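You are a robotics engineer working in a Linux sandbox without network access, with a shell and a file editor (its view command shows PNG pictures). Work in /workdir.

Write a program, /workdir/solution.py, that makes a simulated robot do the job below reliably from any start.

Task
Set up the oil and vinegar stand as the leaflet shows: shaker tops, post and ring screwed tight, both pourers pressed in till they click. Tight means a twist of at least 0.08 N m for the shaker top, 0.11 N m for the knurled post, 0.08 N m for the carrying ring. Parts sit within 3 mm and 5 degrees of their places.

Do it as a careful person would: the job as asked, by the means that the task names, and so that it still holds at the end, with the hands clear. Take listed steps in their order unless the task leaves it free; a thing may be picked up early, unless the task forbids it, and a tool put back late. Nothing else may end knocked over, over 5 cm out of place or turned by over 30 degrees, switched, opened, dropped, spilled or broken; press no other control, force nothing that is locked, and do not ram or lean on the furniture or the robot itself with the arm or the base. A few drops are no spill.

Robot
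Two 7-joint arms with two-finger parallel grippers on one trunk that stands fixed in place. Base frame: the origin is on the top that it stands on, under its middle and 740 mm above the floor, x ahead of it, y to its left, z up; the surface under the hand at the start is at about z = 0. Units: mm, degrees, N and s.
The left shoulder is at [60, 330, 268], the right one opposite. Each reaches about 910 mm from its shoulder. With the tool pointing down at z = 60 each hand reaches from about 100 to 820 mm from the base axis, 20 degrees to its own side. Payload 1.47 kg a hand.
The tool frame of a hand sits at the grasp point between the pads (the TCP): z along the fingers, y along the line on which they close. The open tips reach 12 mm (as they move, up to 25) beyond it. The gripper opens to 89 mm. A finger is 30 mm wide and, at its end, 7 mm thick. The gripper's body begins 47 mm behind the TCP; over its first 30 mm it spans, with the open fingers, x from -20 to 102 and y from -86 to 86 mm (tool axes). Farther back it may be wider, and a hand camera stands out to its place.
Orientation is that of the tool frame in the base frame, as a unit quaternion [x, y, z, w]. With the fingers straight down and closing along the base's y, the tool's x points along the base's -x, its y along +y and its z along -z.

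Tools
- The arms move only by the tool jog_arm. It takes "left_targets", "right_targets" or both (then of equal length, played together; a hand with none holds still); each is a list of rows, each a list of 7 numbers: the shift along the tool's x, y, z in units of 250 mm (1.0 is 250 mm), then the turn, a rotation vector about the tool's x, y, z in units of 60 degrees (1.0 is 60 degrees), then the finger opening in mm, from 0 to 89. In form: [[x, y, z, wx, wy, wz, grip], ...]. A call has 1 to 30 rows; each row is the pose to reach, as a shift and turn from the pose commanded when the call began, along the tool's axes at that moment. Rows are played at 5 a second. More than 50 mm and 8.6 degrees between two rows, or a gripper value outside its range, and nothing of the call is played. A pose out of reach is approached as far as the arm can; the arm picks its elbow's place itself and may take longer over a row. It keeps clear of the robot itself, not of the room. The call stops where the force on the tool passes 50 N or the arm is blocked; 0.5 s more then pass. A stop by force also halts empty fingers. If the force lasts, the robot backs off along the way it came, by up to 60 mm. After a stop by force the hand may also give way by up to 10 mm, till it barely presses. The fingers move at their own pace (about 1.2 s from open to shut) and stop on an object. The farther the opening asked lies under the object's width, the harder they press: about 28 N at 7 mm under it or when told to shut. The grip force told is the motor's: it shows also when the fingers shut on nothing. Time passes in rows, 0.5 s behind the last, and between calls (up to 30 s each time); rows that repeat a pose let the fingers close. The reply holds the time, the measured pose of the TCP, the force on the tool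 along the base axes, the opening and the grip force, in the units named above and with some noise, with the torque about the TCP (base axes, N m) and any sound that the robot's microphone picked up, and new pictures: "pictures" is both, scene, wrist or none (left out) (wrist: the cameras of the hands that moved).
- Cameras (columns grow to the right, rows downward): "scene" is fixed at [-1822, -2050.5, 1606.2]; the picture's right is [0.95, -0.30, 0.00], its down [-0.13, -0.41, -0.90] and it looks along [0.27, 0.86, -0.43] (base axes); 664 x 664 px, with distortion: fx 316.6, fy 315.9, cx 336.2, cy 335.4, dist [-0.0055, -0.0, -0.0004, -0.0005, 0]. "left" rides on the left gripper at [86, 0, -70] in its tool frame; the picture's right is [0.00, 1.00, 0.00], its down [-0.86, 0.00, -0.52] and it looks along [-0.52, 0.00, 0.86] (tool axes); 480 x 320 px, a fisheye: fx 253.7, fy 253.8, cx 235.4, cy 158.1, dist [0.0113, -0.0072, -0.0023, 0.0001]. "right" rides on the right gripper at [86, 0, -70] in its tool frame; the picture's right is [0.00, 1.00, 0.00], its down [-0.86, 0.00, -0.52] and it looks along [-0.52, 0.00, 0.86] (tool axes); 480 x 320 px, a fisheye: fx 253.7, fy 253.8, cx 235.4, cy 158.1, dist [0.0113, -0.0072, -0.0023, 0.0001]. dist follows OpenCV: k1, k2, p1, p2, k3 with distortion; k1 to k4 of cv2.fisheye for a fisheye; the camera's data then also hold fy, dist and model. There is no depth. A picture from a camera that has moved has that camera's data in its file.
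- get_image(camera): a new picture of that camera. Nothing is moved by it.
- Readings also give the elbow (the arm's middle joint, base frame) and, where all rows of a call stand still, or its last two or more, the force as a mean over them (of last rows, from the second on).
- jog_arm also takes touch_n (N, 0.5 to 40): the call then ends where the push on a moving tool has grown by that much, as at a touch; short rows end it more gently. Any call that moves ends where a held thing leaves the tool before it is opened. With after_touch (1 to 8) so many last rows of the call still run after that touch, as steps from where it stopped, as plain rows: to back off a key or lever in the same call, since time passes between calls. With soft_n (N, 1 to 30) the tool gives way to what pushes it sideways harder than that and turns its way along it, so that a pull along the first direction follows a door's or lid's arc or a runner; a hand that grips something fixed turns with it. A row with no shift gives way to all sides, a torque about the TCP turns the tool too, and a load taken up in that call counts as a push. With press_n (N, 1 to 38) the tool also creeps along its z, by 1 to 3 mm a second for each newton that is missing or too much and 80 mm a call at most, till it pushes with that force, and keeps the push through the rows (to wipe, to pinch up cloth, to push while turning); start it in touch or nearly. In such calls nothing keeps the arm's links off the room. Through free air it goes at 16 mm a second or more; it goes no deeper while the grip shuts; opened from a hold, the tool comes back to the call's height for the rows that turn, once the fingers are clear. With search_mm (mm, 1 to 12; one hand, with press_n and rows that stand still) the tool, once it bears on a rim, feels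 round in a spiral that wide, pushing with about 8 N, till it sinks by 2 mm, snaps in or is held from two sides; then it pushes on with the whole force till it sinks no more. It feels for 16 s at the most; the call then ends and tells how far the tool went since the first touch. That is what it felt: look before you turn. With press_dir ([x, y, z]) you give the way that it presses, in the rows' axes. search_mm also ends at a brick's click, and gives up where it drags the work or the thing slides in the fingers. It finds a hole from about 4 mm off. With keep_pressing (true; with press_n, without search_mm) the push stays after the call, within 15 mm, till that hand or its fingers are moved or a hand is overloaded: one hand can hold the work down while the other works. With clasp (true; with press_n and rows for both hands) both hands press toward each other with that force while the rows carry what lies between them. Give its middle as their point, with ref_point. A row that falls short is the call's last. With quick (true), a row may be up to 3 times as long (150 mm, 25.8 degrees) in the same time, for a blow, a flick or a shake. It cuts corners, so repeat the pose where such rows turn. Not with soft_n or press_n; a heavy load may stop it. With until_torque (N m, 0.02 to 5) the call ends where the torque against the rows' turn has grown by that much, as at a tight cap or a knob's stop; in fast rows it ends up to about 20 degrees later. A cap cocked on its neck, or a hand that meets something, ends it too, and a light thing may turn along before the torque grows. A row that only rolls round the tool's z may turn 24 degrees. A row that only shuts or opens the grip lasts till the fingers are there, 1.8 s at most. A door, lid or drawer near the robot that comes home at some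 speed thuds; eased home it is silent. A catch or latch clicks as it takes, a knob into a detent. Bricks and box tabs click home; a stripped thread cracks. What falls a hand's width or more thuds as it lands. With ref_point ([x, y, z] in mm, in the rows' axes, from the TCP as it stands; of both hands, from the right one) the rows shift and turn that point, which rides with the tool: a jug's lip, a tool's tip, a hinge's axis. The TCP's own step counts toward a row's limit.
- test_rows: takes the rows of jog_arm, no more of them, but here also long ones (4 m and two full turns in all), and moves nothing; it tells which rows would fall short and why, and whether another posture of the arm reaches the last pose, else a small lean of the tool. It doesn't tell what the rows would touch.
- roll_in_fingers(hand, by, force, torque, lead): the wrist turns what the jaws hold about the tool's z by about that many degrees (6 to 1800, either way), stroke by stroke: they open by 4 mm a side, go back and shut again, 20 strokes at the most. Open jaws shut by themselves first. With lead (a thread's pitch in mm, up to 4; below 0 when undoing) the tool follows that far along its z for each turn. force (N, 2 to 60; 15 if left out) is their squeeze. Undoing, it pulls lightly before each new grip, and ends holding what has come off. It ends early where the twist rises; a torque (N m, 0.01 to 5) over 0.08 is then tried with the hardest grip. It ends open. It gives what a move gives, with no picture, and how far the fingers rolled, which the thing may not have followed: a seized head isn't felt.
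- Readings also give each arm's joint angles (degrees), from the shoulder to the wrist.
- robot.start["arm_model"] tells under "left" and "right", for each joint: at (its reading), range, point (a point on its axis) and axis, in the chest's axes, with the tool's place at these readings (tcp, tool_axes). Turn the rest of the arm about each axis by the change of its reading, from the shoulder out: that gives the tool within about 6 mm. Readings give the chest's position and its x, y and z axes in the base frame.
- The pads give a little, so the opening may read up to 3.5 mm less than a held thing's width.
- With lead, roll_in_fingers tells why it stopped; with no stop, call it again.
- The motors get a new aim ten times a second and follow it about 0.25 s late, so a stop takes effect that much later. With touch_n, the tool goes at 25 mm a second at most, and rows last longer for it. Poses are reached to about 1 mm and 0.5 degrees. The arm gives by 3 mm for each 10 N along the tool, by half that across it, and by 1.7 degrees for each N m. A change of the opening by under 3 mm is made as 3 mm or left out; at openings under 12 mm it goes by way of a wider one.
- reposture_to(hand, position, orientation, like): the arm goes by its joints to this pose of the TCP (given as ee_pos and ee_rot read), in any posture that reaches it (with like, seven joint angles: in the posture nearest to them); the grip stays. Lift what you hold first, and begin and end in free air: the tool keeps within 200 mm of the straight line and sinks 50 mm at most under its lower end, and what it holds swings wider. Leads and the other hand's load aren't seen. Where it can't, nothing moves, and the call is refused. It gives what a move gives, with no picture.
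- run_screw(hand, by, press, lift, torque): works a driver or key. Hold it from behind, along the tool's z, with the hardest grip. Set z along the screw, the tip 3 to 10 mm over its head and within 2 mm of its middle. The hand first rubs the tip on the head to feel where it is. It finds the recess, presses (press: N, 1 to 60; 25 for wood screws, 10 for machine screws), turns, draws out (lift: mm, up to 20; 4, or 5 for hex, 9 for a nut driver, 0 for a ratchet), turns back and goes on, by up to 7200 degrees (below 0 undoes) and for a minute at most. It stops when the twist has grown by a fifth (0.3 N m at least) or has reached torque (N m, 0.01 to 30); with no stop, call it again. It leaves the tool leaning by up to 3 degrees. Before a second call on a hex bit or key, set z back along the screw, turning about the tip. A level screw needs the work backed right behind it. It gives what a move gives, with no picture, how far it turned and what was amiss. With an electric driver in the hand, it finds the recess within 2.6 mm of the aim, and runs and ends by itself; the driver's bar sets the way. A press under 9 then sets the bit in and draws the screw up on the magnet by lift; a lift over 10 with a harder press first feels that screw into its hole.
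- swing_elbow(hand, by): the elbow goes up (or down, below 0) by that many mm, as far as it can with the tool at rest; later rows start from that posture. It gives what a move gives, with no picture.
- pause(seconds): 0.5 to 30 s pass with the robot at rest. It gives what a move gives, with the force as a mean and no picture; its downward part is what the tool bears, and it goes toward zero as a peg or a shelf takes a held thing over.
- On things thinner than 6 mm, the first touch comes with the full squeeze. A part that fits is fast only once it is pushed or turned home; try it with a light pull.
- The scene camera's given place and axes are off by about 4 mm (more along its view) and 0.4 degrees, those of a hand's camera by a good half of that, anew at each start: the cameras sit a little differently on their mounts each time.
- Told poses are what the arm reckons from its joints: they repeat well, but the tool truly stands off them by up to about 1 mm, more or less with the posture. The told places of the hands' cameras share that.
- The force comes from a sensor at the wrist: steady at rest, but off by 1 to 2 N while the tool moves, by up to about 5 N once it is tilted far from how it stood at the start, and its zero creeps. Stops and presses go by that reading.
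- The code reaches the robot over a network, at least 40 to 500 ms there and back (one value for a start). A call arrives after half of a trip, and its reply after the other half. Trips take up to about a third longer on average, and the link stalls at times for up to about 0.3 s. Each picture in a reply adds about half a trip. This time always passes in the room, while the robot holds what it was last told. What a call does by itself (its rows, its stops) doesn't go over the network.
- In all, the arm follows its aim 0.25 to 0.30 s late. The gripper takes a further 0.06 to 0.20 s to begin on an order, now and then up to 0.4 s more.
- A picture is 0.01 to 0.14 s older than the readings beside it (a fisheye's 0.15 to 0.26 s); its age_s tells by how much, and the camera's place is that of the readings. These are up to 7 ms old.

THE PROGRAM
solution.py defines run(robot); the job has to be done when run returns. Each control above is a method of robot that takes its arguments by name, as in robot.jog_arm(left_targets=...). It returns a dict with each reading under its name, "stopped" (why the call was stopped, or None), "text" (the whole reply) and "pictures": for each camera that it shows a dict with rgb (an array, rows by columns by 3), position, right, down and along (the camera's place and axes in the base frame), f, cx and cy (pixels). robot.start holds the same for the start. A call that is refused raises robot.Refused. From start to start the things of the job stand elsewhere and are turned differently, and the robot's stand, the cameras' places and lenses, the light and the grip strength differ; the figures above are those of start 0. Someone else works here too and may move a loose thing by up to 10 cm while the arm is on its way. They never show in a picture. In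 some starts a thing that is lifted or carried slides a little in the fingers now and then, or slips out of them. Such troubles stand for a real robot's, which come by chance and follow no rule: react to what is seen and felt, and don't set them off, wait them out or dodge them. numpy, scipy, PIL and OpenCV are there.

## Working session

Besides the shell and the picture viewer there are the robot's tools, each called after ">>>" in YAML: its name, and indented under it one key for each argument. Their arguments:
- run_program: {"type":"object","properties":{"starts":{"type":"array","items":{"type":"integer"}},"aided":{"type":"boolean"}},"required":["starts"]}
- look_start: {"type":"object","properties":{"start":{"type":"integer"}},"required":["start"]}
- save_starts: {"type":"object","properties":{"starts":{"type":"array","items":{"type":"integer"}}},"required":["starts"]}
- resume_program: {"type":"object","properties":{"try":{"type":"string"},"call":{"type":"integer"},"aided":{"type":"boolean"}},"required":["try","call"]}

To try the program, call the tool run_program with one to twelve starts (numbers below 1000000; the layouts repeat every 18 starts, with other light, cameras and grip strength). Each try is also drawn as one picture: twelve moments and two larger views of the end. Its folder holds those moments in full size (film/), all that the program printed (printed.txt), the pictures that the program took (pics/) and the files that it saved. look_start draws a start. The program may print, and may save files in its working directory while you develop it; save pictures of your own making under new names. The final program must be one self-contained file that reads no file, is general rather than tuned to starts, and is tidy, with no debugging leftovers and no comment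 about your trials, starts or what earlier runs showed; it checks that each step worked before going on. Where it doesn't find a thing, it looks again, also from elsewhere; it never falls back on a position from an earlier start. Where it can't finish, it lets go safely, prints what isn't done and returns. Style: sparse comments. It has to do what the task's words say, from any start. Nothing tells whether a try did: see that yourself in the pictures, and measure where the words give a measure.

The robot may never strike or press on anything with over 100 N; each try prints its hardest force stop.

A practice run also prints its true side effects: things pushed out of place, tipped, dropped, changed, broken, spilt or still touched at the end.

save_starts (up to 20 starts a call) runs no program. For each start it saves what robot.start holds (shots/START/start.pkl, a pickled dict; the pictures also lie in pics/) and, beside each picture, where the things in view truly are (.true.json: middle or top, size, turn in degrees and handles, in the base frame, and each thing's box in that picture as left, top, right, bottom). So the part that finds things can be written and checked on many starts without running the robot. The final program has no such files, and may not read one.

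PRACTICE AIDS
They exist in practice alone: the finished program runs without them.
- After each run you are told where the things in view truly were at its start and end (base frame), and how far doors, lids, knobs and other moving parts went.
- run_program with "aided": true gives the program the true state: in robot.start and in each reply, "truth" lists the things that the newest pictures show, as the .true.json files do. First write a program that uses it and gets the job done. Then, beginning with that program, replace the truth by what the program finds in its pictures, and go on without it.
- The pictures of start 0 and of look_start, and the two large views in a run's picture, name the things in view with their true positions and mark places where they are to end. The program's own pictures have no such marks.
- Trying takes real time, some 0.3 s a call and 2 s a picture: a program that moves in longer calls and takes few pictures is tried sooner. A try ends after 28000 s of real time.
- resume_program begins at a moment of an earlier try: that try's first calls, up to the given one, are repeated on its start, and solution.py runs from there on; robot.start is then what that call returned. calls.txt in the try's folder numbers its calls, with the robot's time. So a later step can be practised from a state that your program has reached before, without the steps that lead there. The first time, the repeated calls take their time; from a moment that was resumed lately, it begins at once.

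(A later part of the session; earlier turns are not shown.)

```bash
cd /workdir; python3 -c "
import json,pickle
for s in range(18):
    seen={}
    for c in ['scene','left','right']:
        d=json.load(open(f'shots/{s}/pics/000_{c}.true.json'))
        for t in d['things']: seen[(t['name'],tuple(t['centre']))]=t
    st=pickle.load(open(f'shots/{s}/start.pkl','rb'))
    print('---',s,st['left_ee_pos'],st['left_ee_rot'],st['right_ee_pos'],st['right_ee_rot'],st['chest position'], st['pictures']['left']['f'], st['pictures']['scene']['position'])
    for k,t in sorted(seen.items()): print('  ',t['name'],t['centre'],t['size'],t['yaw'],t['tilt'],t['foot_top_z'])
"; python3 -c "
import sys
for m in ['numpy','scipy','cv2','PIL','matplotlib','skimage','sklearn','torch','numba','mujoco']:
    try:
        x=__import__(m); print(m,x.__version__)
    except Exception as e: print(m,'no')
"; which gcc g++ cc
```

```text
--- 0 [523.7, 51.3, 345.5] [0.0, 1.0, 0.0, 0.0] [257.6, -678.3, 307.2] [0.0, 1.0, 0.001, 0.001] [-0.2, -0.2, 268.0] 253.7 [-1822.  -2050.5  1606.2]
   carrying ring [440.0, -21.0, 7.0] [43.0, 18.0, 57.0] -56.0 98 [-6.0, 20.0]
   knurled post [368.0, -246.0, 75.0] [20.0, 20.0, 140.0] -91.0 0 [5.0, 145.0]
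   leaflet [635.0, -140.0, 133.0] [420.0, 193.0, 265.0] -100.0 0 [0.0, 265.0]
   marble plinth [305.0, -50.0, 20.0] [200.0, 140.0, 40.0] -90.0 0 [0.0, 40.0]
   oil bottle [418.0, 136.0, 58.0] [46.0, 46.0, 116.0] -130.0 0 [0.0, 116.0]
   pepper shaker [229.0, -221.0, 29.0] [34.0, 34.0, 57.0] 173.0 0 [0.0, 57.0]
   pourer [125.0, -161.0, 11.0] [22.0, 22.0, 62.0] 48.0 90 [0.0, 22.0]
   salt shaker [272.0, 148.0, 29.0] [34.0, 34.0, 57.0] -31.0 0 [0.0, 57.0]
   shaker top [180.0, -341.0, 9.0] [33.0, 33.0, 17.0] -79.0 0 [0.0, 17.0]
   shaker top [257.0, -326.0, 9.0] [33.0, 33.0, 17.0] 134.0 0 [0.0, 17.0]
   vinegar bottle [149.0, 120.0, 58.0] [46.0, 46.0, 116.0] -165.0 0 [0.0, 116.0]
--- 1 [385.4, 72.2, 325.3] [-0.001, 1.0, 0.0, 0.001] [445.2, -266.3, 324.4] [0.0, 1.0, 0.0, 0.001] [0.1, 0.0, 268.2] 253.7 [  971.1 -3559.   1097.2]
   carrying ring [208.0, -196.0, 7.0] [43.0, 18.0, 57.0] -142.0 98 [-6.0, 20.0]
   fittings block [530.0, -229.0, 10.0] [200.0, 56.0, 20.0] -54.0 0 [0.0, 20.0]
   knurled post [495.0, -181.0, 75.0] [20.0, 20.0, 140.0] -54.0 0 [5.0, 145.0]
   leaflet [474.0, 191.0, 133.0] [420.0, 193.0, 265.0] -51.0 0 [0.0, 265.0]
   marble plinth [322.0, -102.0, 20.0] [200.0, 140.0, 40.0] -45.0 0 [0.0, 40.0]
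   oil bottle [27.0, 148.0, 58.0] [46.0, 46.0, 116.0] -20.0 0 [0.0, 116.0]
   pepper shaker [199.0, 108.0, 29.0] [34.0, 34.0, 57.0] -60.0 0 [0.0, 57.0]
   pourer [395.0, -336.0, 11.0] [22.0, 22.0, 62.0] 12.0 90 [0.0, 22.0]
   pourer [430.0, -17.0, 11.0] [22.0, 22.0, 62.0] -145.0 90 [0.0, 22.0]
   salt shaker [241.0, 56.0, 29.0] [34.0, 34.0, 57.0] -151.0 0 [0.0, 57.0]
   shaker top [366.0, -253.0, 9.0] [33.0, 33.0, 17.0] -34.0 0 [0.0, 17.0]
   shaker top [669.0, -63.0, 9.0] [33.0, 33.0, 17.0] 92.0 0 [0.0, 17.0]
   vinegar bottle [143.0, 48.0, 58.0] [46.0, 46.0, 116.0] -103.0 0 [0.0, 116.0]
--- 2 [433.7, 162.1, 295.9] [-0.002, 1.0, 0.0, 0.0] [356.3, -161.4, 348.8] [0.001, 1.0, 0.0, -0.001] [-0.1, 0.0, 268.1] 253.7 [-449.1 3856.6 1270.5]
   carrying ring [488.0, 142.0, 7.0] [43.0, 18.0, 57.0] 97.0 98 [-6.0, 20.0]
   fittings block [208.0, -101.0, 10.0] [200.0, 56.0, 20.0] -172.0 0 [0.0, 20.0]
   knurled post [267.0, -93.0, 75.0] [20.0, 20.0, 140.0] -172.0 0 [5.0, 145.0]
   leaflet [516.0, -364.0, 133.0] [420.0, 193.0, 265.0] -178.0 0 [0.0, 265.0]
   marble plinth [450.0, -5.0, 20.0] [200.0, 140.0, 40.0] -180.0 0 [0.0, 40.0]
   oil bottle [603.0, 94.0, 58.0] [46.0, 46.0, 116.0] 79.0 0 [0.0, 116.0]
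   pepper shaker [757.0, 67.0, 29.0] [34.0, 34.0, 57.0] -20.0 0 [0.0, 57.0]
   pourer [232.0, 11.0, 11.0] [22.0, 22.0, 62.0] 95.0 90 [0.0, 22.0]
   pourer [287.0, -6.0, 11.0] [22.0, 22.0, 62.0] 161.0 90 [0.0, 22.0]
   salt shaker [464.0, -151.0, 29.0] [34.0, 34.0, 57.0] -47.0 0 [0.0, 57.0]
   shaker top [95.0, 143.0, 9.0] [33.0, 33.0, 17.0] -91.0 0 [0.0, 17.0]
   shaker top [320.0, 112.0, 9.0] [33.0, 33.0, 17.0] 26.0 0 [0.0, 17.0]
   vinegar bottle [772.0, -163.0, 58.0] [46.0, 46.0, 116.0] 92.0 0 [0.0, 116.0]
--- 3 [376.7, 106.4, 311.1] [0.001, 1.0, 0.0, 0.0] [405.4, -223.3, 312.4] [0.001, 1.0, 0.0, 0.001] [-0.0, -0.2, 268.2] 253.7 [-4152.6  -509.6  1097.6]
   carrying ring [172.0, -12.0, 7.0] [43.0, 18.0, 57.0] 73.0 98 [-6.0, 20.0]
   fittings block [353.0, -202.0, 10.0] [200.0, 56.0, 20.0] -94.0 0 [0.0, 20.0]
   knurled post [358.0, -142.0, 75.0] [20.0, 20.0, 140.0] -94.0 0 [5.0, 145.0]
   leaflet [636.0, 133.0, 133.0] [420.0, 193.0, 265.0] -92.0 0 [0.0, 265.0]
   marble plinth [305.0, 50.0, 20.0] [200.0, 140.0, 40.0] -90.0 0 [0.0, 40.0]
   oil bottle [339.0, 270.0, 58.0] [46.0, 46.0, 116.0] 158.0 0 [0.0, 116.0]
   pepper shaker [413.0, 78.0, 29.0] [34.0, 34.0, 57.0] 157.0 0 [0.0, 57.0]
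   pourer [210.0, -130.0, 11.0] [22.0, 22.0, 62.0] 128.0 90 [0.0, 22.0]
   pourer [542.0, -191.0, 11.0] [22.0, 22.0, 62.0] -102.0 90 [0.0, 22.0]
   salt shaker [440.0, -34.0, 29.0] [34.0, 34.0, 57.0] 135.0 0 [0.0, 57.0]
   shaker top [126.0, -165.0, 9.0] [33.0, 33.0, 17.0] -25.0 0 [0.0, 17.0]
   shaker top [212.0, -271.0, 9.0] [33.0, 33.0, 17.0] -120.0 0 [0.0, 17.0]
   vinegar bottle [395.0, 381.0, 58.0] [46.0, 46.0, 116.0] -55.0 0 [0.0, 116.0]
--- 4 [460.0, 50.8, 258.2] [-0.004, 1.0, -0.001, -0.002] [375.7, -322.5, 337.2] [0.0, 1.0, 0.0, 0.0] [0.1, 0.0, 268.0] 253.7 [  951.3 -2159.5   783.1]
   carrying ring [378.0, -11.0, 7.0] [43.0, 18.0, 57.0] 94.0 98 [-6.0, 20.0]
   fittings block [446.0, -226.0, 10.0] [200.0, 56.0, 20.0] -45.0 0 [0.0, 20.0]
   knurled post [403.0, -184.0, 75.0] [20.0, 20.0, 140.0] -45.0 0 [5.0, 145.0]
   leaflet [550.0, 81.0, 133.0] [420.0, 193.0, 265.0] -50.0 0 [0.0, 265.0]
   marble plinth [251.0, -102.0, 20.0] [200.0, 140.0, 40.0] -45.0 0 [0.0, 40.0]
   oil bottle [264.0, 231.0, 58.0] [46.0, 46.0, 116.0] -8.0 0 [0.0, 116.0]
   pepper shaker [248.0, 88.0, 29.0] [34.0, 34.0, 57.0] 19.0 0 [0.0, 57.0]
   pourer [368.0, -299.0, 11.0] [22.0, 22.0, 62.0] -77.0 90 [0.0, 22.0]
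   pourer [624.0, -311.0, 11.0] [22.0, 22.0, 62.0] -46.0 90 [0.0, 22.0]
   salt shaker [126.0, -180.0, 29.0] [34.0, 34.0, 57.0] -56.0 0 [0.0, 57.0]
   shaker top [123.0, 3.0, 9.0] [33.0, 33.0, 17.0] 1.0 0 [0.0, 17.0]
   shaker top [512.0, -113.0, 9.0] [33.0, 33.0, 17.0] 52.0 0 [0.0, 17.0]
   vinegar bottle [118.0, 135.0, 58.0] [46.0, 46.0, 116.0] -6.0 0 [0.0, 116.0]
--- 5 [389.2, 43.6, 331.1] [0.0, 1.0, 0.0, 0.0] [423.1, -425.8, 326.2] [-0.001, 1.0, 0.0, 0.0] [0.1, -0.2, 267.8] 253.7 [  350.7 -2867.4  1370.9]
   carrying ring [537.0, -409.0, 7.0] [43.0, 18.0, 57.0] -136.0 98 [-6.0, 20.0]
   fittings block [599.0, -235.0, 10.0] [200.0, 56.0, 20.0] -29.0 0 [0.0, 20.0]
   knurled post [546.0, -206.0, 75.0] [20.0, 20.0, 140.0] -29.0 0 [5.0, 145.0]
   leaflet [626.0, 13.0, 133.0] [420.0, 193.0, 265.0] -44.0 0 [0.0, 265.0]
   marble plinth [357.0, -138.0, 20.0] [200.0, 140.0, 40.0] -45.0 0 [0.0, 40.0]
   oil bottle [300.0, 33.0, 58.0] [46.0, 46.0, 116.0] 63.0 0 [0.0, 116.0]
   pepper shaker [184.0, 147.0, 29.0] [34.0, 34.0, 57.0] -42.0 0 [0.0, 57.0]
   pourer [449.0, -266.0, 11.0] [22.0, 22.0, 62.0] -35.0 90 [0.0, 22.0]
   pourer [683.0, -408.0, 11.0] [22.0, 22.0, 62.0] 81.0 90 [0.0, 22.0]
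   salt shaker [232.0, -69.0, 29.0] [34.0, 34.0, 57.0] 56.0 0 [0.0, 57.0]
   shaker top [315.0, -281.0, 9.0] [33.0, 33.0, 17.0] -86.0 0 [0.0, 17.0]
   shaker top [504.0, -87.0, 9.0] [33.0, 33.0, 17.0] 79.0 0 [0.0, 17.0]
   vinegar bottle [164.0, -44.0, 58.0] [46.0, 46.0, 116.0] 142.0 0 [0.0, 116.0]
--- 6 [462.5, 16.6, 349.6] [0.0, 1.0, 0.0, 0.0] [371.4, -505.7, 351.9] [0.0, 1.0, 0.0, 0.0] [0.2, 0.1, 267.8] 253.7 [  878.8 -2315.3   952.3]
   carrying ring [371.0, -319.0, 7.0] [43.0, 18.0, 57.0] 155.0 98 [-6.0, 20.0]
   fittings block [470.0, -278.0, 10.0] [200.0, 56.0, 20.0] -44.0 0 [0.0, 20.0]
   knurled post [427.0, -236.0, 75.0] [20.0, 20.0, 140.0] -44.0 0 [5.0, 145.0]
   leaflet [497.0, 158.0, 133.0] [420.0, 193.0, 265.0] -48.0 0 [0.0, 265.0]
   marble plinth [322.0, -103.0, 20.0] [200.0, 140.0, 40.0] -45.0 0 [0.0, 40.0]
   oil bottle [145.0, 26.0, 58.0] [46.0, 46.0, 116.0] 18.0 0 [0.0, 116.0]
   pepper shaker [227.0, 134.0, 29.0] [34.0, 34.0, 57.0] 38.0 0 [0.0, 57.0]
   pourer [605.0, -236.0, 11.0] [22.0, 22.0, 62.0] 30.0 90 [0.0, 22.0]
   pourer [670.0, -324.0, 11.0] [22.0, 22.0, 62.0] 146.0 90 [0.0, 22.0]
   salt shaker [97.0, -135.0, 29.0] [34.0, 34.0, 57.0] -69.0 0 [0.0, 57.0]
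   shaker top [200.0, -208.0, 9.0] [33.0, 33.0, 17.0] -53.0 0 [0.0, 17.0]
   shaker top [525.0, -121.0, 9.0] [33.0, 33.0, 17.0] -27.0 0 [0.0, 17.0]
   vinegar bottle [372.0, 33.0, 58.0] [46.0, 46.0, 116.0] -17.0 0 [0.0, 116.0]
--- 7 [462.7, 12.1, 292.5] [0.0, 1.0, 0.0, 0.0] [549.6, -330.1, 292.6] [0.001, 1.0, 0.0, 0.0] [0.0, -0.1, 267.9] 253.7 [-100.9  -11.1  784. ]
   carrying ring [527.0, -49.0, 7.0] [43.0, 18.0, 57.0] -97.0 98 [-6.0, 20.0]
   fittings block [430.0, -204.0, 10.0] [200.0, 56.0, 20.0] -54.0 0 [0.0, 20.0]
   knurled post [394.0, -156.0, 75.0] [20.0, 20.0, 140.0] -54.0 0 [5.0, 145.0]
   leaflet [383.0, 239.0, 133.0] [420.0, 193.0, 265.0] -42.0 0 [0.0, 265.0]
   marble plinth [251.0, -32.0, 20.0] [200.0, 140.0, 40.0] -45.0 0 [0.0, 40.0]
   oil bottle [386.0, 30.0, 58.0] [46.0, 46.0, 116.0] -44.0 0 [0.0, 116.0]
   pepper shaker [277.0, 121.0, 29.0] [34.0, 34.0, 57.0] 132.0 0 [0.0, 57.0]
   pourer [268.0, -263.0, 11.0] [22.0, 22.0, 62.0] -170.0 90 [0.0, 22.0]
   pourer [442.0, -14.0, 11.0] [22.0, 22.0, 62.0] -48.0 90 [0.0, 22.0]
   salt shaker [92.0, -86.0, 29.0] [34.0, 34.0, 57.0] 29.0 0 [0.0, 57.0]
   shaker top [139.0, -131.0, 9.0] [33.0, 33.0, 17.0] 121.0 0 [0.0, 17.0]
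   shaker top [184.0, -194.0, 9.0] [33.0, 33.0, 17.0] 24.0 0 [0.0, 17.0]
   vinegar bottle [52.0, 106.0, 58.0] [46.0, 46.0, 116.0] 43.0 0 [0.0, 116.0]
--- 8 [429.3, 172.4, 274.1] [0.0, 1.0, 0.001, 0.0] [450.6, -256.3, 262.7] [0.0, 1.0, 0.0, 0.0] [0.1, -0.0, 267.9] 253.7 [  494.1 -3936.5   855.7]
   carrying ring [333.0, -223.0, 7.0] [43.0, 18.0, 57.0] -67.0 98 [-6.0, 20.0]
   fittings block [457.0, -159.0, 10.0] [200.0, 56.0, 20.0] -45.0 0 [0.0, 20.0]
   knurled post [415.0, -117.0, 75.0] [20.0, 20.0, 140.0] -45.0 0 [5.0, 145.0]
   leaflet [545.0, 126.0, 133.0] [420.0, 193.0, 265.0] -58.0 0 [0.0, 265.0]
   marble plinth [251.0, -32.0, 20.0] [200.0, 140.0, 40.0] -45.0 0 [0.0, 40.0]
   oil bottle [77.0, -105.0, 58.0] [46.0, 46.0, 116.0] -68.0 0 [0.0, 116.0]
   pepper shaker [171.0, -161.0, 29.0] [34.0, 34.0, 57.0] 32.0 0 [0.0, 57.0]
   pourer [416.0, -201.0, 11.0] [22.0, 22.0, 62.0] -37.0 90 [0.0, 22.0]
   pourer [485.0, -94.0, 11.0] [22.0, 22.0, 62.0] -42.0 90 [0.0, 22.0]
   salt shaker [199.0, 226.0, 29.0] [34.0, 34.0, 57.0] 98.0 0 [0.0, 57.0]
   shaker top [394.0, 13.0, 9.0] [33.0, 33.0, 17.0] -156.0 0 [0.0, 17.0]
   shaker top [544.0, -281.0, 9.0] [33.0, 33.0, 17.0] -104.0 0 [0.0, 17.0]
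   vinegar bottle [101.0, 138.0, 58.0] [46.0, 46.0, 116.0] 40.0 0 [0.0, 116.0]
--- 9 [458.8, 59.7, 259.1] [0.0, 1.0, 0.0, 0.0] [382.0, -261.0, 300.3] [0.0, 1.0, 0.0, 0.0] [-0.1, 0.1, 268.0] 253.7 [  799.8 -2408.8  1086.9]
   carrying ring [413.0, -378.0, 7.0] [43.0, 18.0, 57.0] -17.0 98 [-6.0, 20.0]
   fittings block [552.0, -262.0, 10.0] [200.0, 56.0, 20.0] -45.0 0 [0.0, 20.0]
   knurled post [509.0, -219.0, 75.0] [20.0, 20.0, 140.0] -45.0 0 [5.0, 145.0]
   leaflet [532.0, 175.0, 133.0] [420.0, 193.0, 265.0] -55.0 0 [0.0, 265.0]
   marble plinth [357.0, -138.0, 20.0] [200.0, 140.0, 40.0] -45.0 0 [0.0, 40.0]
   oil bottle [78.0, 80.0, 58.0] [46.0, 46.0, 116.0] -126.0 0 [0.0, 116.0]
   pepper shaker [263.0, -248.0, 29.0] [34.0, 34.0, 57.0] -161.0 0 [0.0, 57.0]
   pourer [575.0, -449.0, 11.0] [22.0, 22.0, 62.0] -42.0 90 [0.0, 22.0]
   pourer [673.0, -133.0, 11.0] [22.0, 22.0, 62.0] -68.0 90 [0.0, 22.0]
   salt shaker [285.0, 72.0, 29.0] [34.0, 34.0, 57.0] -176.0 0 [0.0, 57.0]
   shaker top [185.0, -172.0, 9.0] [33.0, 33.0, 17.0] -144.0 0 [0.0, 17.0]
   shaker top [481.0, -475.0, 9.0] [33.0, 33.0, 17.0] 1.0 0 [0.0, 17.0]
   vinegar bottle [439.0, -7.0, 58.0] [46.0, 46.0, 116.0] 26.0 0 [0.0, 116.0]
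--- 10 [462.8, 0.7, 279.6] [0.001, 1.0, 0.0, 0.0] [468.4, -439.1, 288.1] [0.0, 1.0, 0.0, 0.0] [-0.0, -0.1, 268.0] 253.7 [-1509.6 -3672.3   950.7]
   carrying ring [160.0, -128.0, 7.0] [43.0, 18.0, 57.0] -135.0 98 [-6.0, 20.0]
   fittings block [294.0, -319.0, 10.0] [200.0, 56.0, 20.0] -86.0 0 [0.0, 20.0]
   knurled post [290.0, -259.0, 75.0] [20.0, 20.0, 140.0] -86.0 0 [5.0, 145.0]
   leaflet [620.0, -136.0, 133.0] [420.0, 193.0, 265.0] -93.0 0 [0.0, 265.0]
   marble plinth [305.0, -50.0, 20.0] [200.0, 140.0, 40.0] -90.0 0 [0.0, 40.0]
   oil bottle [182.0, 106.0, 58.0] [46.0, 46.0, 116.0] -152.0 0 [0.0, 116.0]
   pepper shaker [378.0, 174.0, 29.0] [34.0, 34.0, 57.0] -9.0 0 [0.0, 57.0]
   pourer [438.0, -123.0, 11.0] [22.0, 22.0, 62.0] -177.0 90 [0.0, 22.0]
   pourer [491.0, -430.0, 11.0] [22.0, 22.0, 62.0] 135.0 90 [0.0, 22.0]
   salt shaker [380.0, 238.0, 29.0] [34.0, 34.0, 57.0] 57.0 0 [0.0, 57.0]
   shaker top [183.0, -311.0, 9.0] [33.0, 33.0, 17.0] -91.0 0 [0.0, 17.0]
   shaker top [386.0, -230.0, 9.0] [33.0, 33.0, 17.0] 155.0 0 [0.0, 17.0]
   vinegar bottle [455.0, -26.0, 58.0] [46.0, 46.0, 116.0] -63.0 0 [0.0, 116.0]
   water glass [695.0, -570.0, 45.0] [76.0, 76.0, 90.0] -65.0 0 [0.0, 90.0]
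--- 11 [461.9, 32.9, 243.5] [0.0, 1.0, 0.0, 0.001] [365.8, -389.0, 322.0] [0.0, 1.0, -0.001, 0.0] [-0.2, 0.1, 268.0] 253.7 [  791.6 -2158.   1108.8]
   carrying ring [182.0, -162.0, 7.0] [43.0, 18.0, 57.0] 18.0 98 [-6.0, 20.0]
   fittings block [446.0, -155.0, 10.0] [200.0, 56.0, 20.0] -45.0 0 [0.0, 20.0]
   knurled post [403.0, -113.0, 75.0] [20.0, 20.0, 140.0] -45.0 0 [5.0, 145.0]
   leaflet [541.0, 104.0, 133.0] [420.0, 193.0, 265.0] -43.0 0 [0.0, 265.0]
   marble plinth [251.0, -32.0, 20.0] [200.0, 140.0, 40.0] -45.0 0 [0.0, 40.0]
   oil bottle [79.0, -131.0, 58.0] [46.0, 46.0, 116.0] 11.0 0 [0.0, 116.0]
   pepper shaker [72.0, 63.0, 29.0] [34.0, 34.0, 57.0] -20.0 0 [0.0, 57.0]
   pourer [317.0, 66.0, 11.0] [22.0, 22.0, 62.0] -91.0 90 [0.0, 22.0]
   pourer [393.0, -319.0, 11.0] [22.0, 22.0, 62.0] -139.0 90 [0.0, 22.0]
   salt shaker [127.0, 136.0, 29.0] [34.0, 34.0, 57.0] 157.0 0 [0.0, 57.0]
   shaker top [282.0, -245.0, 9.0] [33.0, 33.0, 17.0] -124.0 0 [0.0, 17.0]
   shaker top [523.0, -286.0, 9.0] [33.0, 33.0, 17.0] 39.0 0 [0.0, 17.0]
   vinegar bottle [159.0, 243.0, 58.0] [46.0, 46.0, 116.0] 97.0 0 [0.0, 116.0]
--- 12 [461.5, -38.2, 221.9] [0.0, 1.0, 0.0, 0.0] [402.6, -511.8, 265.7] [-0.001, 1.0, 0.0, 0.0] [0.0, 0.1, 268.1] 253.7 [ 1139.1 -2694.    947.9]
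   carrying ring [446.0, -424.0, 7.0] [43.0, 18.0, 57.0] 39.0 98 [-6.0, 20.0]
   fittings block [519.0, -218.0, 10.0] [200.0, 56.0, 20.0] -47.0 0 [0.0, 20.0]
   knurled post [478.0, -174.0, 75.0] [20.0, 20.0, 140.0] -47.0 0 [5.0, 145.0]
   leaflet [524.0, 125.0, 133.0] [420.0, 193.0, 265.0] -47.0 0 [0.0, 265.0]
   marble plinth [322.0, -102.0, 20.0] [200.0, 140.0, 40.0] -45.0 0 [0.0, 40.0]
   oil bottle [166.0, -34.0, 58.0] [46.0, 46.0, 116.0] -40.0 0 [0.0, 116.0]
   pepper shaker [196.0, 253.0, 29.0] [34.0, 34.0, 57.0] 16.0 0 [0.0, 57.0]
   pourer [428.0, -241.0, 11.0] [22.0, 22.0, 62.0] -156.0 90 [0.0, 22.0]
   pourer [514.0, -83.0, 11.0] [22.0, 22.0, 62.0] 105.0 90 [0.0, 22.0]
   salt shaker [267.0, -314.0, 29.0] [34.0, 34.0, 57.0] -101.0 0 [0.0, 57.0]
   shaker top [348.0, -350.0, 9.0] [33.0, 33.0, 17.0] -36.0 0 [0.0, 17.0]
   shaker top [696.0, -230.0, 9.0] [33.0, 33.0, 17.0] -12.0 0 [0.0, 17.0]
   vinegar bottle [207.0, 113.0, 58.0] [46.0, 46.0, 116.0] -10.0 0 [0.0, 116.0]
--- 13 [462.9, 6.0, 319.0] [0.0, 1.0, 0.0, 0.0] [664.9, -329.9, 216.0] [-0.001, 1.0, 0.0, 0.001] [-0.0, 0.1, 268.0] 253.7 [  659.6 -1822.3  1143. ]
   carrying ring [305.0, 17.0, 7.0] [43.0, 18.0, 57.0] -70.0 98 [-6.0, 20.0]
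   fittings block [410.0, -191.0, 10.0] [200.0, 56.0, 20.0] -45.0 0 [0.0, 20.0]
   knurled post [368.0, -148.0, 75.0] [20.0, 20.0, 140.0] -45.0 0 [5.0, 145.0]
   leaflet [459.0, 169.0, 133.0] [420.0, 193.0, 265.0] -48.0 0 [0.0, 265.0]
   marble plinth [216.0, -67.0, 20.0] [200.0, 140.0, 40.0] -45.0 0 [0.0, 40.0]
   oil bottle [262.0, 123.0, 58.0] [46.0, 46.0, 116.0] 99.0 0 [0.0, 116.0]
   ouzo bottle [1064.0, -364.0, 90.0] [54.0, 54.0, 180.0] -95.0 0 [0.0, 180.0]
   pepper shaker [142.0, 210.0, 29.0] [34.0, 34.0, 57.0] 162.0 0 [0.0, 57.0]
   pourer [497.0, -317.0, 11.0] [22.0, 22.0, 62.0] -149.0 90 [0.0, 22.0]
   pourer [526.0, -223.0, 11.0] [22.0, 22.0, 62.0] -51.0 90 [0.0, 22.0]
   salt shaker [71.0, -115.0, 29.0] [34.0, 34.0, 57.0] -7.0 0 [0.0, 57.0]
   shaker top [250.0, -260.0, 9.0] [33.0, 33.0, 17.0] 142.0 0 [0.0, 17.0]
   shaker top [442.0, -91.0, 9.0] [33.0, 33.0, 17.0] 167.0 0 [0.0, 17.0]
   water glass [859.0, -159.0, 45.0] [76.0, 76.0, 90.0] -20.0 0 [0.0, 90.0]
--- 14 [461.8, -22.9, 283.5] [-0.001, 1.0, 0.0, -0.001] [385.6, -511.6, 283.4] [0.0, 1.0, 0.0, -0.001] [-0.1, 0.0, 268.1] 253.7 [ 1396.1 -2032.8  1603.4]
   carrying ring [489.0, -313.0, 7.0] [43.0, 18.0, 57.0] 35.0 98 [-6.0, 20.0]
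   fittings block [574.0, -326.0, 10.0] [200.0, 56.0, 20.0] -42.0 0 [0.0, 20.0]
   knurled post [530.0, -285.0, 75.0] [20.0, 20.0, 140.0] -42.0 0 [5.0, 145.0]
   leaflet [692.0, -7.0, 133.0] [420.0, 193.0, 265.0] -38.0 0 [0.0, 265.0]
   marble plinth [392.0, -173.0, 20.0] [200.0, 140.0, 40.0] -45.0 0 [0.0, 40.0]
   oil bottle [340.0, 135.0, 58.0] [46.0, 46.0, 116.0] 91.0 0 [0.0, 116.0]
   pepper shaker [185.0, -148.0, 29.0] [34.0, 34.0, 57.0] 60.0 0 [0.0, 57.0]
   pourer [401.0, -459.0, 11.0] [22.0, 22.0, 62.0] 62.0 90 [0.0, 22.0]
   pourer [657.0, -461.0, 11.0] [22.0, 22.0, 62.0] -128.0 90 [0.0, 22.0]
   salt shaker [107.0, 3.0, 29.0] [34.0, 34.0, 57.0] -96.0 0 [0.0, 57.0]
   shaker top [343.0, -356.0, 9.0] [33.0, 33.0, 17.0] 94.0 0 [0.0, 17.0]
   shaker top [711.0, -308.0, 9.0] [33.0, 33.0, 17.0] 141.0 0 [0.0, 17.0]
   vinegar bottle [214.0, -40.0, 58.0] [46.0, 46.0, 116.0] 88.0 0 [0.0, 116.0]
--- 15 [461.0, 38.4, 254.3] [0.0, 1.0, -0.001, 0.001] [469.7, -441.8, 282.6] [0.0, 1.0, 0.0, 0.0] [-0.2, -0.2, 268.0] 253.7 [  309.2 -3404.8  1128. ]
   carrying ring [617.0, -215.0, 7.0] [43.0, 18.0, 57.0] -145.0 98 [-6.0, 20.0]
   fittings block [439.0, -161.0, 10.0] [200.0, 56.0, 20.0] -43.0 0 [0.0, 20.0]
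   knurled post [395.0, -121.0, 75.0] [20.0, 20.0, 140.0] -43.0 0 [5.0, 145.0]
   leaflet [435.0, 273.0, 133.0] [420.0, 193.0, 265.0] -56.0 0 [0.0, 265.0]
   marble plinth [251.0, -32.0, 20.0] [200.0, 140.0, 40.0] -45.0 0 [0.0, 40.0]
   oil bottle [425.0, 17.0, 58.0] [46.0, 46.0, 116.0] 117.0 0 [0.0, 116.0]
   pepper shaker [100.0, 32.0, 29.0] [34.0, 34.0, 57.0] 1.0 0 [0.0, 57.0]
   pourer [534.0, -127.0, 11.0] [22.0, 22.0, 62.0] -5.0 90 [0.0, 22.0]
   salt shaker [278.0, 133.0, 29.0] [34.0, 34.0, 57.0] -73.0 0 [0.0, 57.0]
   shaker top [349.0, -181.0, 9.0] [33.0, 33.0, 17.0] 13.0 0 [0.0, 17.0]
   shaker top [459.0, -298.0, 9.0] [33.0, 33.0, 17.0] 122.0 0 [0.0, 17.0]
   vinegar bottle [218.0, 215.0, 58.0] [46.0, 46.0, 116.0] 102.0 0 [0.0, 116.0]
--- 16 [402.7, 228.0, 330.2] [0.0, 1.0, 0.0, 0.0] [423.2, -187.5, 290.2] [-0.001, 1.0, -0.001, 0.0] [-0.0, 0.1, 268.1] 253.7 [-584.  3718.9 1172.3]
   carrying ring [529.0, -140.0, 7.0] [43.0, 18.0, 57.0] 77.0 98 [-6.0, 20.0]
   fittings block [209.0, -57.0, 10.0] [200.0, 56.0, 20.0] -179.0 0 [0.0, 20.0]
   knurled post [269.0, -56.0, 75.0] [20.0, 20.0, 140.0] -179.0 0 [5.0, 145.0]
   leaflet [559.0, -318.0, 133.0] [420.0, 193.0, 265.0] 179.0 0 [0.0, 265.0]
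   marble plinth [450.0, -5.0, 20.0] [200.0, 140.0, 40.0] -180.0 0 [0.0, 40.0]
   oil bottle [574.0, 184.0, 58.0] [46.0, 46.0, 116.0] 34.0 0 [0.0, 116.0]
   pepper shaker [750.0, -2.0, 29.0] [34.0, 34.0, 57.0] -121.0 0 [0.0, 57.0]
   pourer [252.0, 78.0, 11.0] [22.0, 22.0, 62.0] -40.0 90 [0.0, 22.0]
   pourer [443.0, -174.0, 11.0] [22.0, 22.0, 62.0] -1.0 90 [0.0, 22.0]
   salt shaker [804.0, -127.0, 29.0] [34.0, 34.0, 57.0] 159.0 0 [0.0, 57.0]
   shaker top [285.0, -181.0, 9.0] [33.0, 33.0, 17.0] -38.0 0 [0.0, 17.0]
   shaker top [506.0, 138.0, 9.0] [33.0, 33.0, 17.0] 175.0 0 [0.0, 17.0]
   vinegar bottle [631.0, -97.0, 58.0] [46.0, 46.0, 116.0] -83.0 0 [0.0, 116.0]
--- 17 [387.2, -58.1, 304.7] [0.0, 1.0, 0.001, 0.0] [549.9, -330.4, 216.1] [0.001, 1.0, 0.0, 0.001] [-0.1, -0.0, 268.1] 253.7 [  461.5 -2615.4  1324.1]
   carrying ring [569.0, -425.0, 7.0] [43.0, 18.0, 57.0] -87.0 98 [-6.0, 20.0]
   fittings block [481.0, -262.0, 10.0] [200.0, 56.0, 20.0] -45.0 0 [0.0, 20.0]
   knurled post [438.0, -219.0, 75.0] [20.0, 20.0, 140.0] -45.0 0 [5.0, 145.0]
   leaflet [468.0, 128.0, 133.0] [420.0, 193.0, 265.0] -48.0 0 [0.0, 265.0]
   marble plinth [286.0, -138.0, 20.0] [200.0, 140.0, 40.0] -45.0 0 [0.0, 40.0]
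   oil bottle [387.0, -48.0, 58.0] [46.0, 46.0, 116.0] -53.0 0 [0.0, 116.0]
   pepper shaker [358.0, 21.0, 29.0] [34.0, 34.0, 57.0] -27.0 0 [0.0, 57.0]
   pourer [314.0, -351.0, 11.0] [22.0, 22.0, 62.0] -97.0 90 [0.0, 22.0]
   pourer [425.0, -392.0, 11.0] [22.0, 22.0, 62.0] 118.0 90 [0.0, 22.0]
   salt shaker [143.0, -167.0, 29.0] [34.0, 34.0, 57.0] -116.0 0 [0.0, 57.0]
   shaker top [451.0, -133.0, 9.0] [33.0, 33.0, 17.0] 172.0 0 [0.0, 17.0]
   shaker top [544.0, -220.0, 9.0] [33.0, 33.0, 17.0] -61.0 0 [0.0, 17.0]
   vinegar bottle [126.0, 42.0, 58.0] [46.0, 46.0, 116.0] 34.0 0 [0.0, 116.0]
   water glass [930.0, -230.0, 45.0] [76.0, 76.0, 90.0] -20.0 0 [0.0, 90.0]
numpy 2.3.5
scipy 1.16.1
cv2 4.12.0
PIL 12.3.0
matplotlib no
skimage no
sklearn no
torch no
numba no
mujoco 3.10.0which: no gcc in (/usr/local/sbin:/usr/local/bin:/usr/sbin:/usr/bin:/sbin:/bin)
which: no g++ in (/usr/local/sbin:/usr/local/bin:/usr/sbin:/usr/bin:/sbin:/bin)
which: no cc in (/usr/local/sbin:/usr/local/bin:/usr/sbin:/usr/bin:/sbin:/bin)
```

>>> look_start:
  start: 7

```text
clock: 0.0
left_ee_pos: [462.7, 12.1, 292.5]
left_ee_rot: [0.0, 1.0, 0.0, 0.0]
left_wrist_force: [0.0, 0.0, 0.0]
left_wrist_torque: [0.0, 0.0, 0.0]
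left_width: 88.7
left_finger_force: 0.0
left_joint angles: [25.9, 6.9, 13.3, 98.2, -1.6, 75.1, -140.5]
left_elbow: [132.0, 282.1, 552.9]
right_ee_pos: [549.6, -330.1, 292.6]
right_ee_rot: [0.001, 1.0, 0.0, 0.0]
right_wrist_force: [0.0, 0.0, 0.0]
right_wrist_torque: [0.0, 0.0, 0.0]
right_width: 88.7
right_finger_force: 0.1
right_joint angles: [103.6, -34.3, -83.7, 101.9, -34.3, 83.6, -154.4]
right_elbow: [148.0, -472.9, 513.1]
chest position: [0.0, -0.1, 267.9]
chest axes: [[1.0, 0.0, 0.0], [0.0, 1.0, 0.0], [0.0, 0.0, 1.0]]
head pan, tilt: [-10.6, 65.8]
pictures: runs/002_start7/pics/000_scene.png, runs/002_start7/pics/000_right.png, runs/002_start7/pics/000_left.png
```

```bash
cd /workdir; python3 -c "
from PIL import Image
W=Image.new('RGB',(480*4,320*5))
for i,s in enumerate(range(10)):
    for j,c in enumerate(['left','right']):
        W.paste(Image.open(f'shots/{s}/pics/000_{c}.png'),(((i%2)*2+j)*480,(i//2)*320))
W.save('/tmp/m.png')
"
```

```text
(no output)
```

View /tmp/m.png

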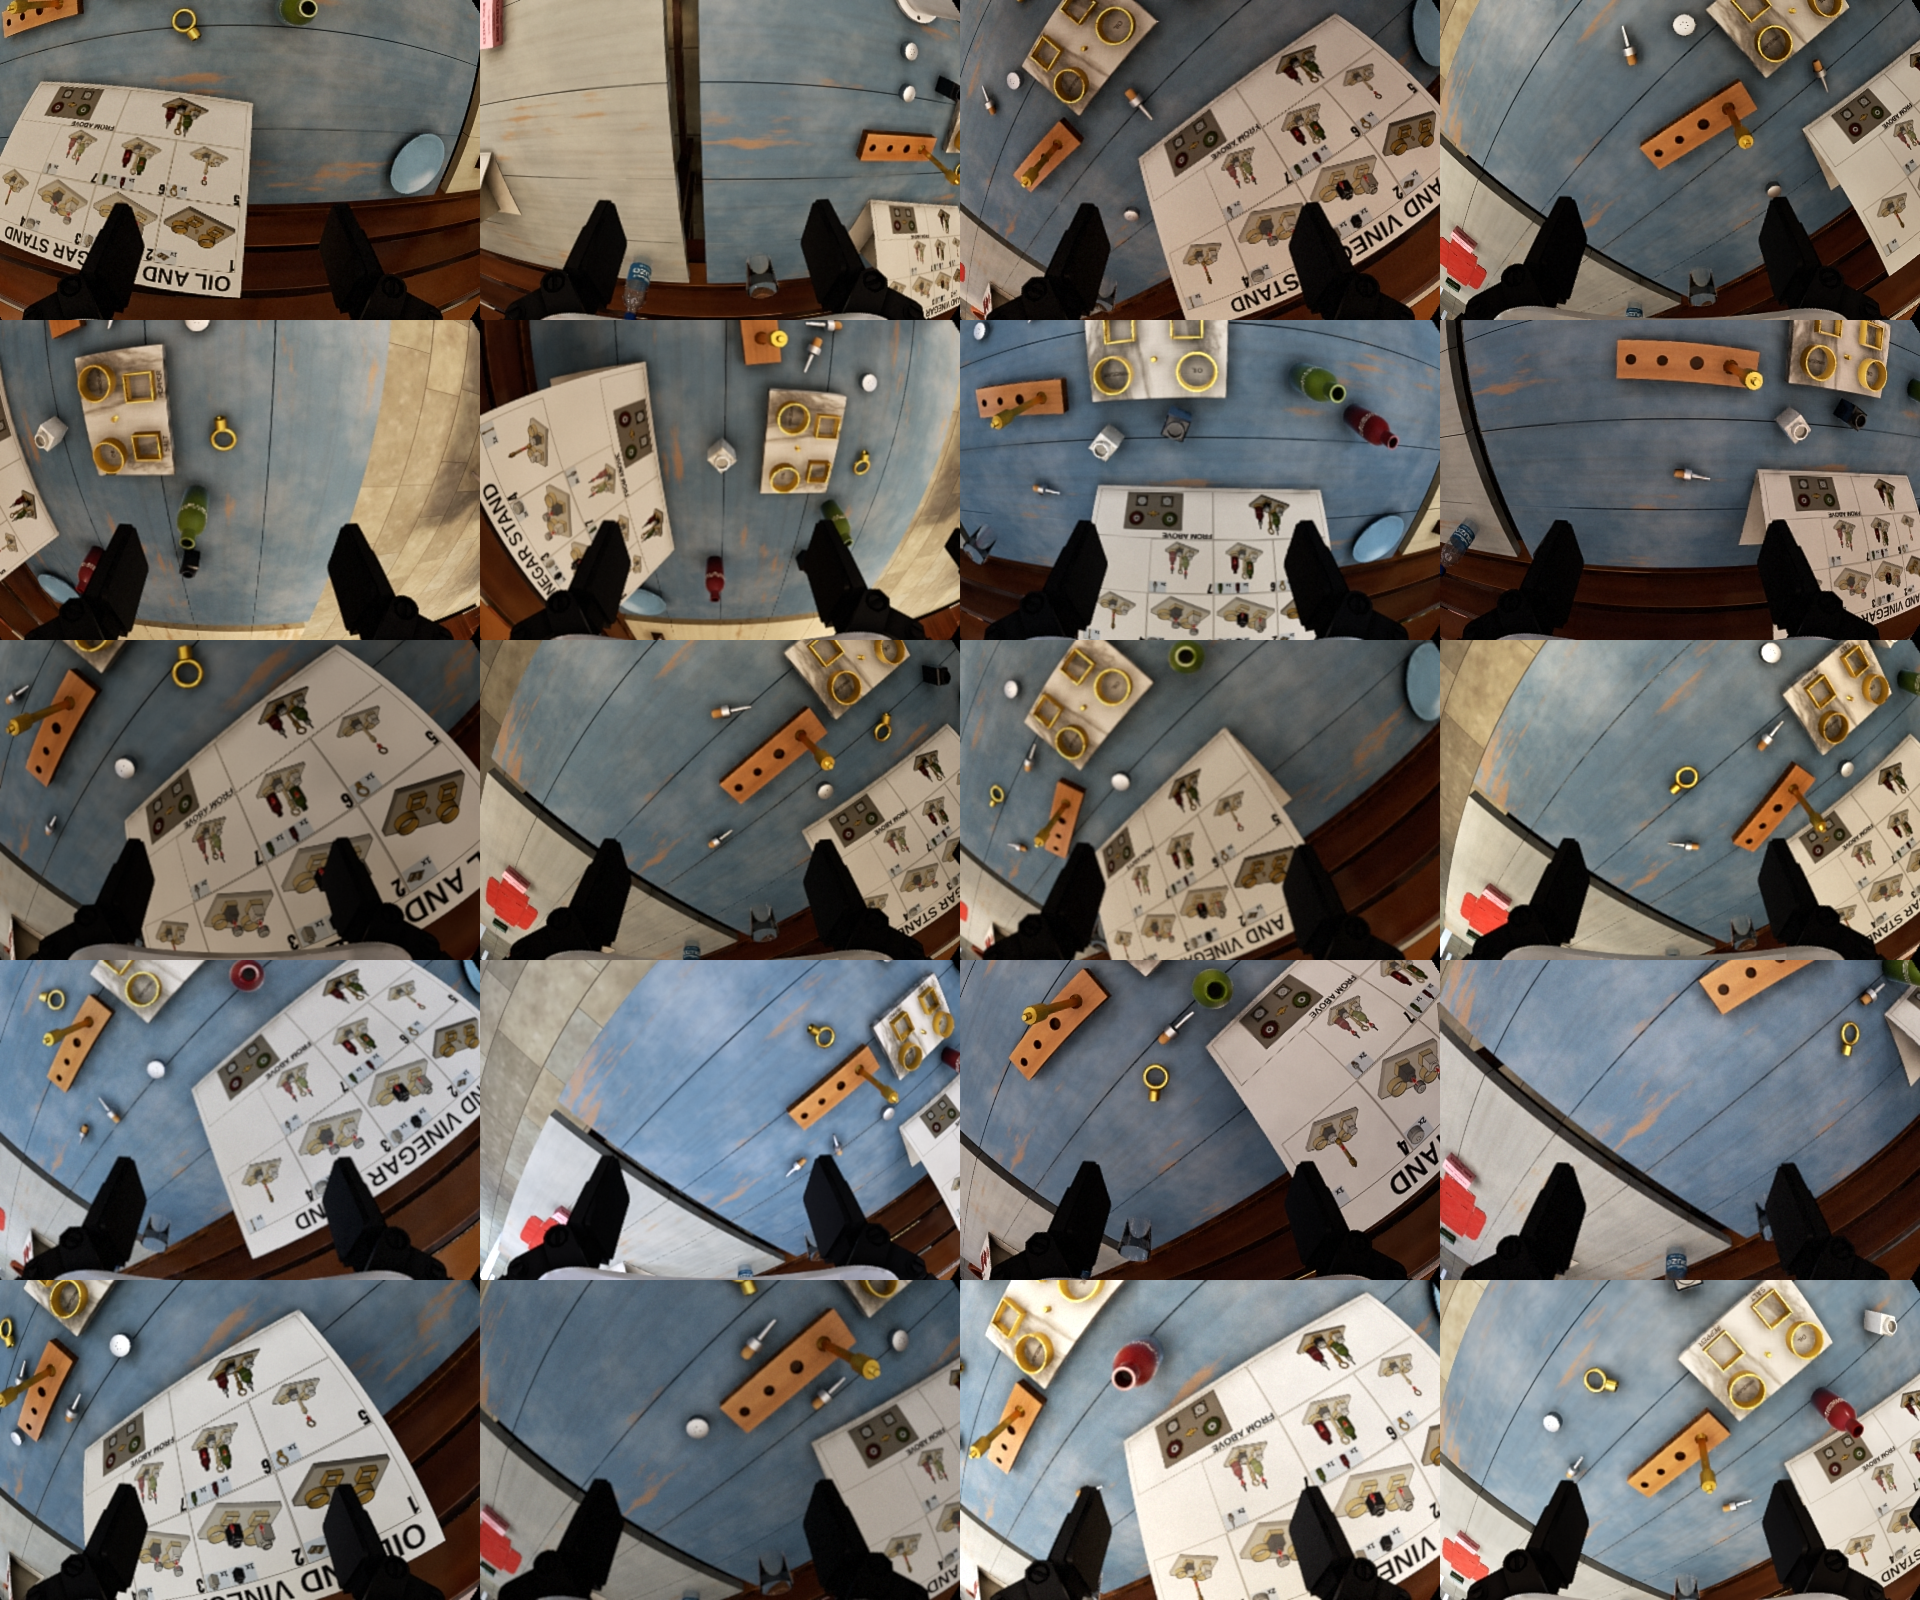

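View /workdir/runs/002_start7/pics/000_scene.png

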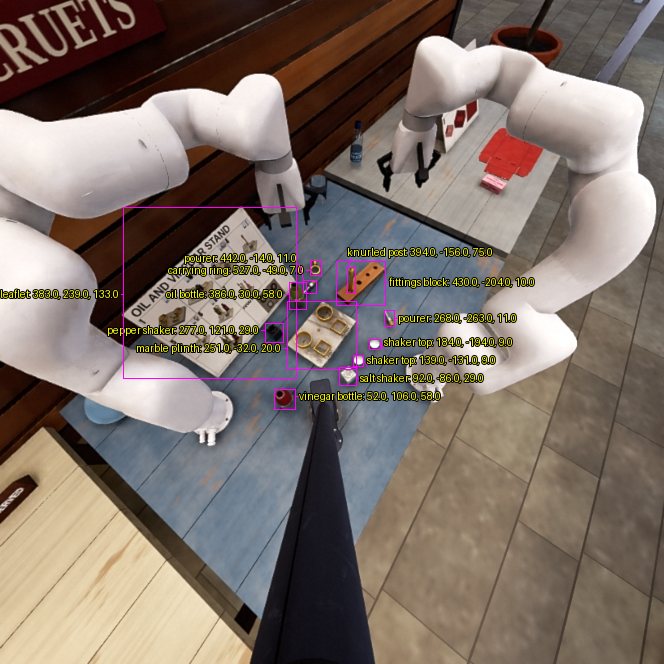

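```bash
cd /workdir; python3 -c "
from PIL import Image
import pickle
W=Image.new('RGB',(400*5,400*4))
for i,s in enumerate(range(18)):
    im=Image.open(f'shots/{s}/pics/000_scene.png')
    st=pickle.load(open(f'shots/{s}/start.pkl','rb'))
    print(s,im.size,st['pictures']['scene']['f'],st['pictures']['scene']['position'],[k for k in st if 'head' in k], st['left_joint angles'], st['right_joint angles'])
    W.paste(im.resize((400,400)),((i%5)*400,(i//5)*400))
W.save('/tmp/m.png')
"
```

```text
0 (664, 664) 316.6 [-1822.  -2050.5  1606.2] [] [9.0, 14.3, 26.5, 81.3, -6.4, 85.9, -144.7] [-104.6, -19.8, 37.6, 119.3, 12.4, 77.0, 108.5]
1 (664, 664) 443.8 [  971.1 -3559.   1097.2] [] [43.3, -12.5, -4.3, 114.2, -1.1, 78.3, -140.6] [85.8, -39.5, -55.3, 116.7, -31.6, 88.6, -141.4]
2 (664, 664) 289.8 [-449.1 3856.6 1270.5] [] [39.8, -13.9, -14.0, 119.8, -3.4, 73.7, -152.6] [46.7, -27.3, -12.9, 122.2, -5.9, 84.6, -144.2]
3 (664, 664) 284.9 [-4152.6  -509.6  1097.6] [] [44.7, -18.0, -8.1, 121.3, -2.6, 76.5, -142.5] [77.7, -36.4, -45.3, 124.2, -25.2, 83.9, -138.5]
4 (664, 664) 363.0 [  951.3 -2159.5   783.1] [] [24.9, 2.5, 10.1, 109.0, -0.2, 68.6, -144.5] [76.7, -56.3, -43.8, 124.8, -35.8, 100.1, -138.5]
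5 (664, 664) 315.9 [  350.7 -2867.4  1370.9] [] [33.3, -8.5, 7.1, 109.2, 1.1, 79.2, -139.9] [-55.1, -24.7, 32.4, 120.6, 13.1, 80.8, 152.7]
6 (664, 664) 354.9 [  878.8 -2315.3   952.3] [] [26.6, 6.7, 12.3, 89.1, -1.4, 84.3, -141.0] [-58.6, -25.6, 22.5, 119.1, 9.5, 84.9, 141.0]
7 (664, 664) 256.7 [-100.9  -11.1  784. ] ['head pan, tilt'] [25.9, 6.9, 13.3, 98.2, -1.6, 75.1, -140.5] [103.6, -34.3, -83.7, 101.9, -34.3, 83.6, -154.4]
8 (664, 664) 433.5 [  494.1 -3936.5   855.7] [] [50.1, -16.1, -24.1, 124.4, -7.0, 70.5, -150.9] [89.1, -40.9, -61.6, 124.4, -35.8, 80.3, -138.4]
9 (664, 664) 342.5 [  799.8 -2408.8  1086.9] [] [25.2, 1.3, 9.0, 110.3, -0.2, 68.5, -145.7] [62.1, -39.2, -37.1, 131.3, -22.6, 82.4, -145.1]
10 (664, 664) 535.7 [-1509.6 -3672.3   950.7] [] [27.1, 8.4, 13.2, 98.5, -2.0, 73.3, -139.4] [-64.2, -15.6, 44.1, 118.3, 11.2, 73.3, 155.6]
11 (664, 664) 344.6 [  791.6 -2158.   1108.8] [] [24.4, 5.2, 12.6, 108.3, -1.3, 66.5, -142.5] [-49.0, -38.3, 27.2, 130.7, 16.5, 84.6, 151.3]
12 (664, 664) 409.6 [ 1139.1 -2694.    947.9] [] [35.4, 14.7, 8.0, 99.6, -2.2, 65.8, -136.0] [-66.6, -20.9, 33.9, 127.8, 12.2, 70.2, 141.3]
13 (664, 664) 303.6 [  659.6 -1822.3  1143. ] [] [24.1, 7.8, 16.1, 92.9, -2.2, 79.6, -139.6] [-33.4, 34.9, 46.6, 81.6, -25.6, 74.4, -165.2]
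14 (664, 664) 475.4 [ 1396.1 -2032.8  1603.4] [] [33.4, 11.3, 8.8, 94.0, -1.7, 74.9, -137.5] [-63.8, -23.8, 29.3, 127.8, 11.9, 73.6, 140.0]
15 (664, 664) 368.9 [  309.2 -3404.8  1128. ] [] [27.2, 4.0, 9.1, 107.9, -0.7, 68.1, -143.5] [-64.5, -14.9, 44.3, 118.7, 10.9, 72.4, 155.5]
16 (664, 664) 279.5 [-584.  3718.9 1172.3] [] [40.1, -25.2, -18.7, 123.0, -7.9, 81.0, -155.6] [60.7, -21.1, -33.7, 123.9, -12.1, 74.2, -147.9]
17 (664, 664) 334.5 [  461.5 -2615.4  1324.1] [] [48.7, 5.5, 1.3, 97.7, -0.2, 76.8, -130.0] [104.8, -40.2, -87.9, 111.0, -41.8, 75.4, -149.7]
```

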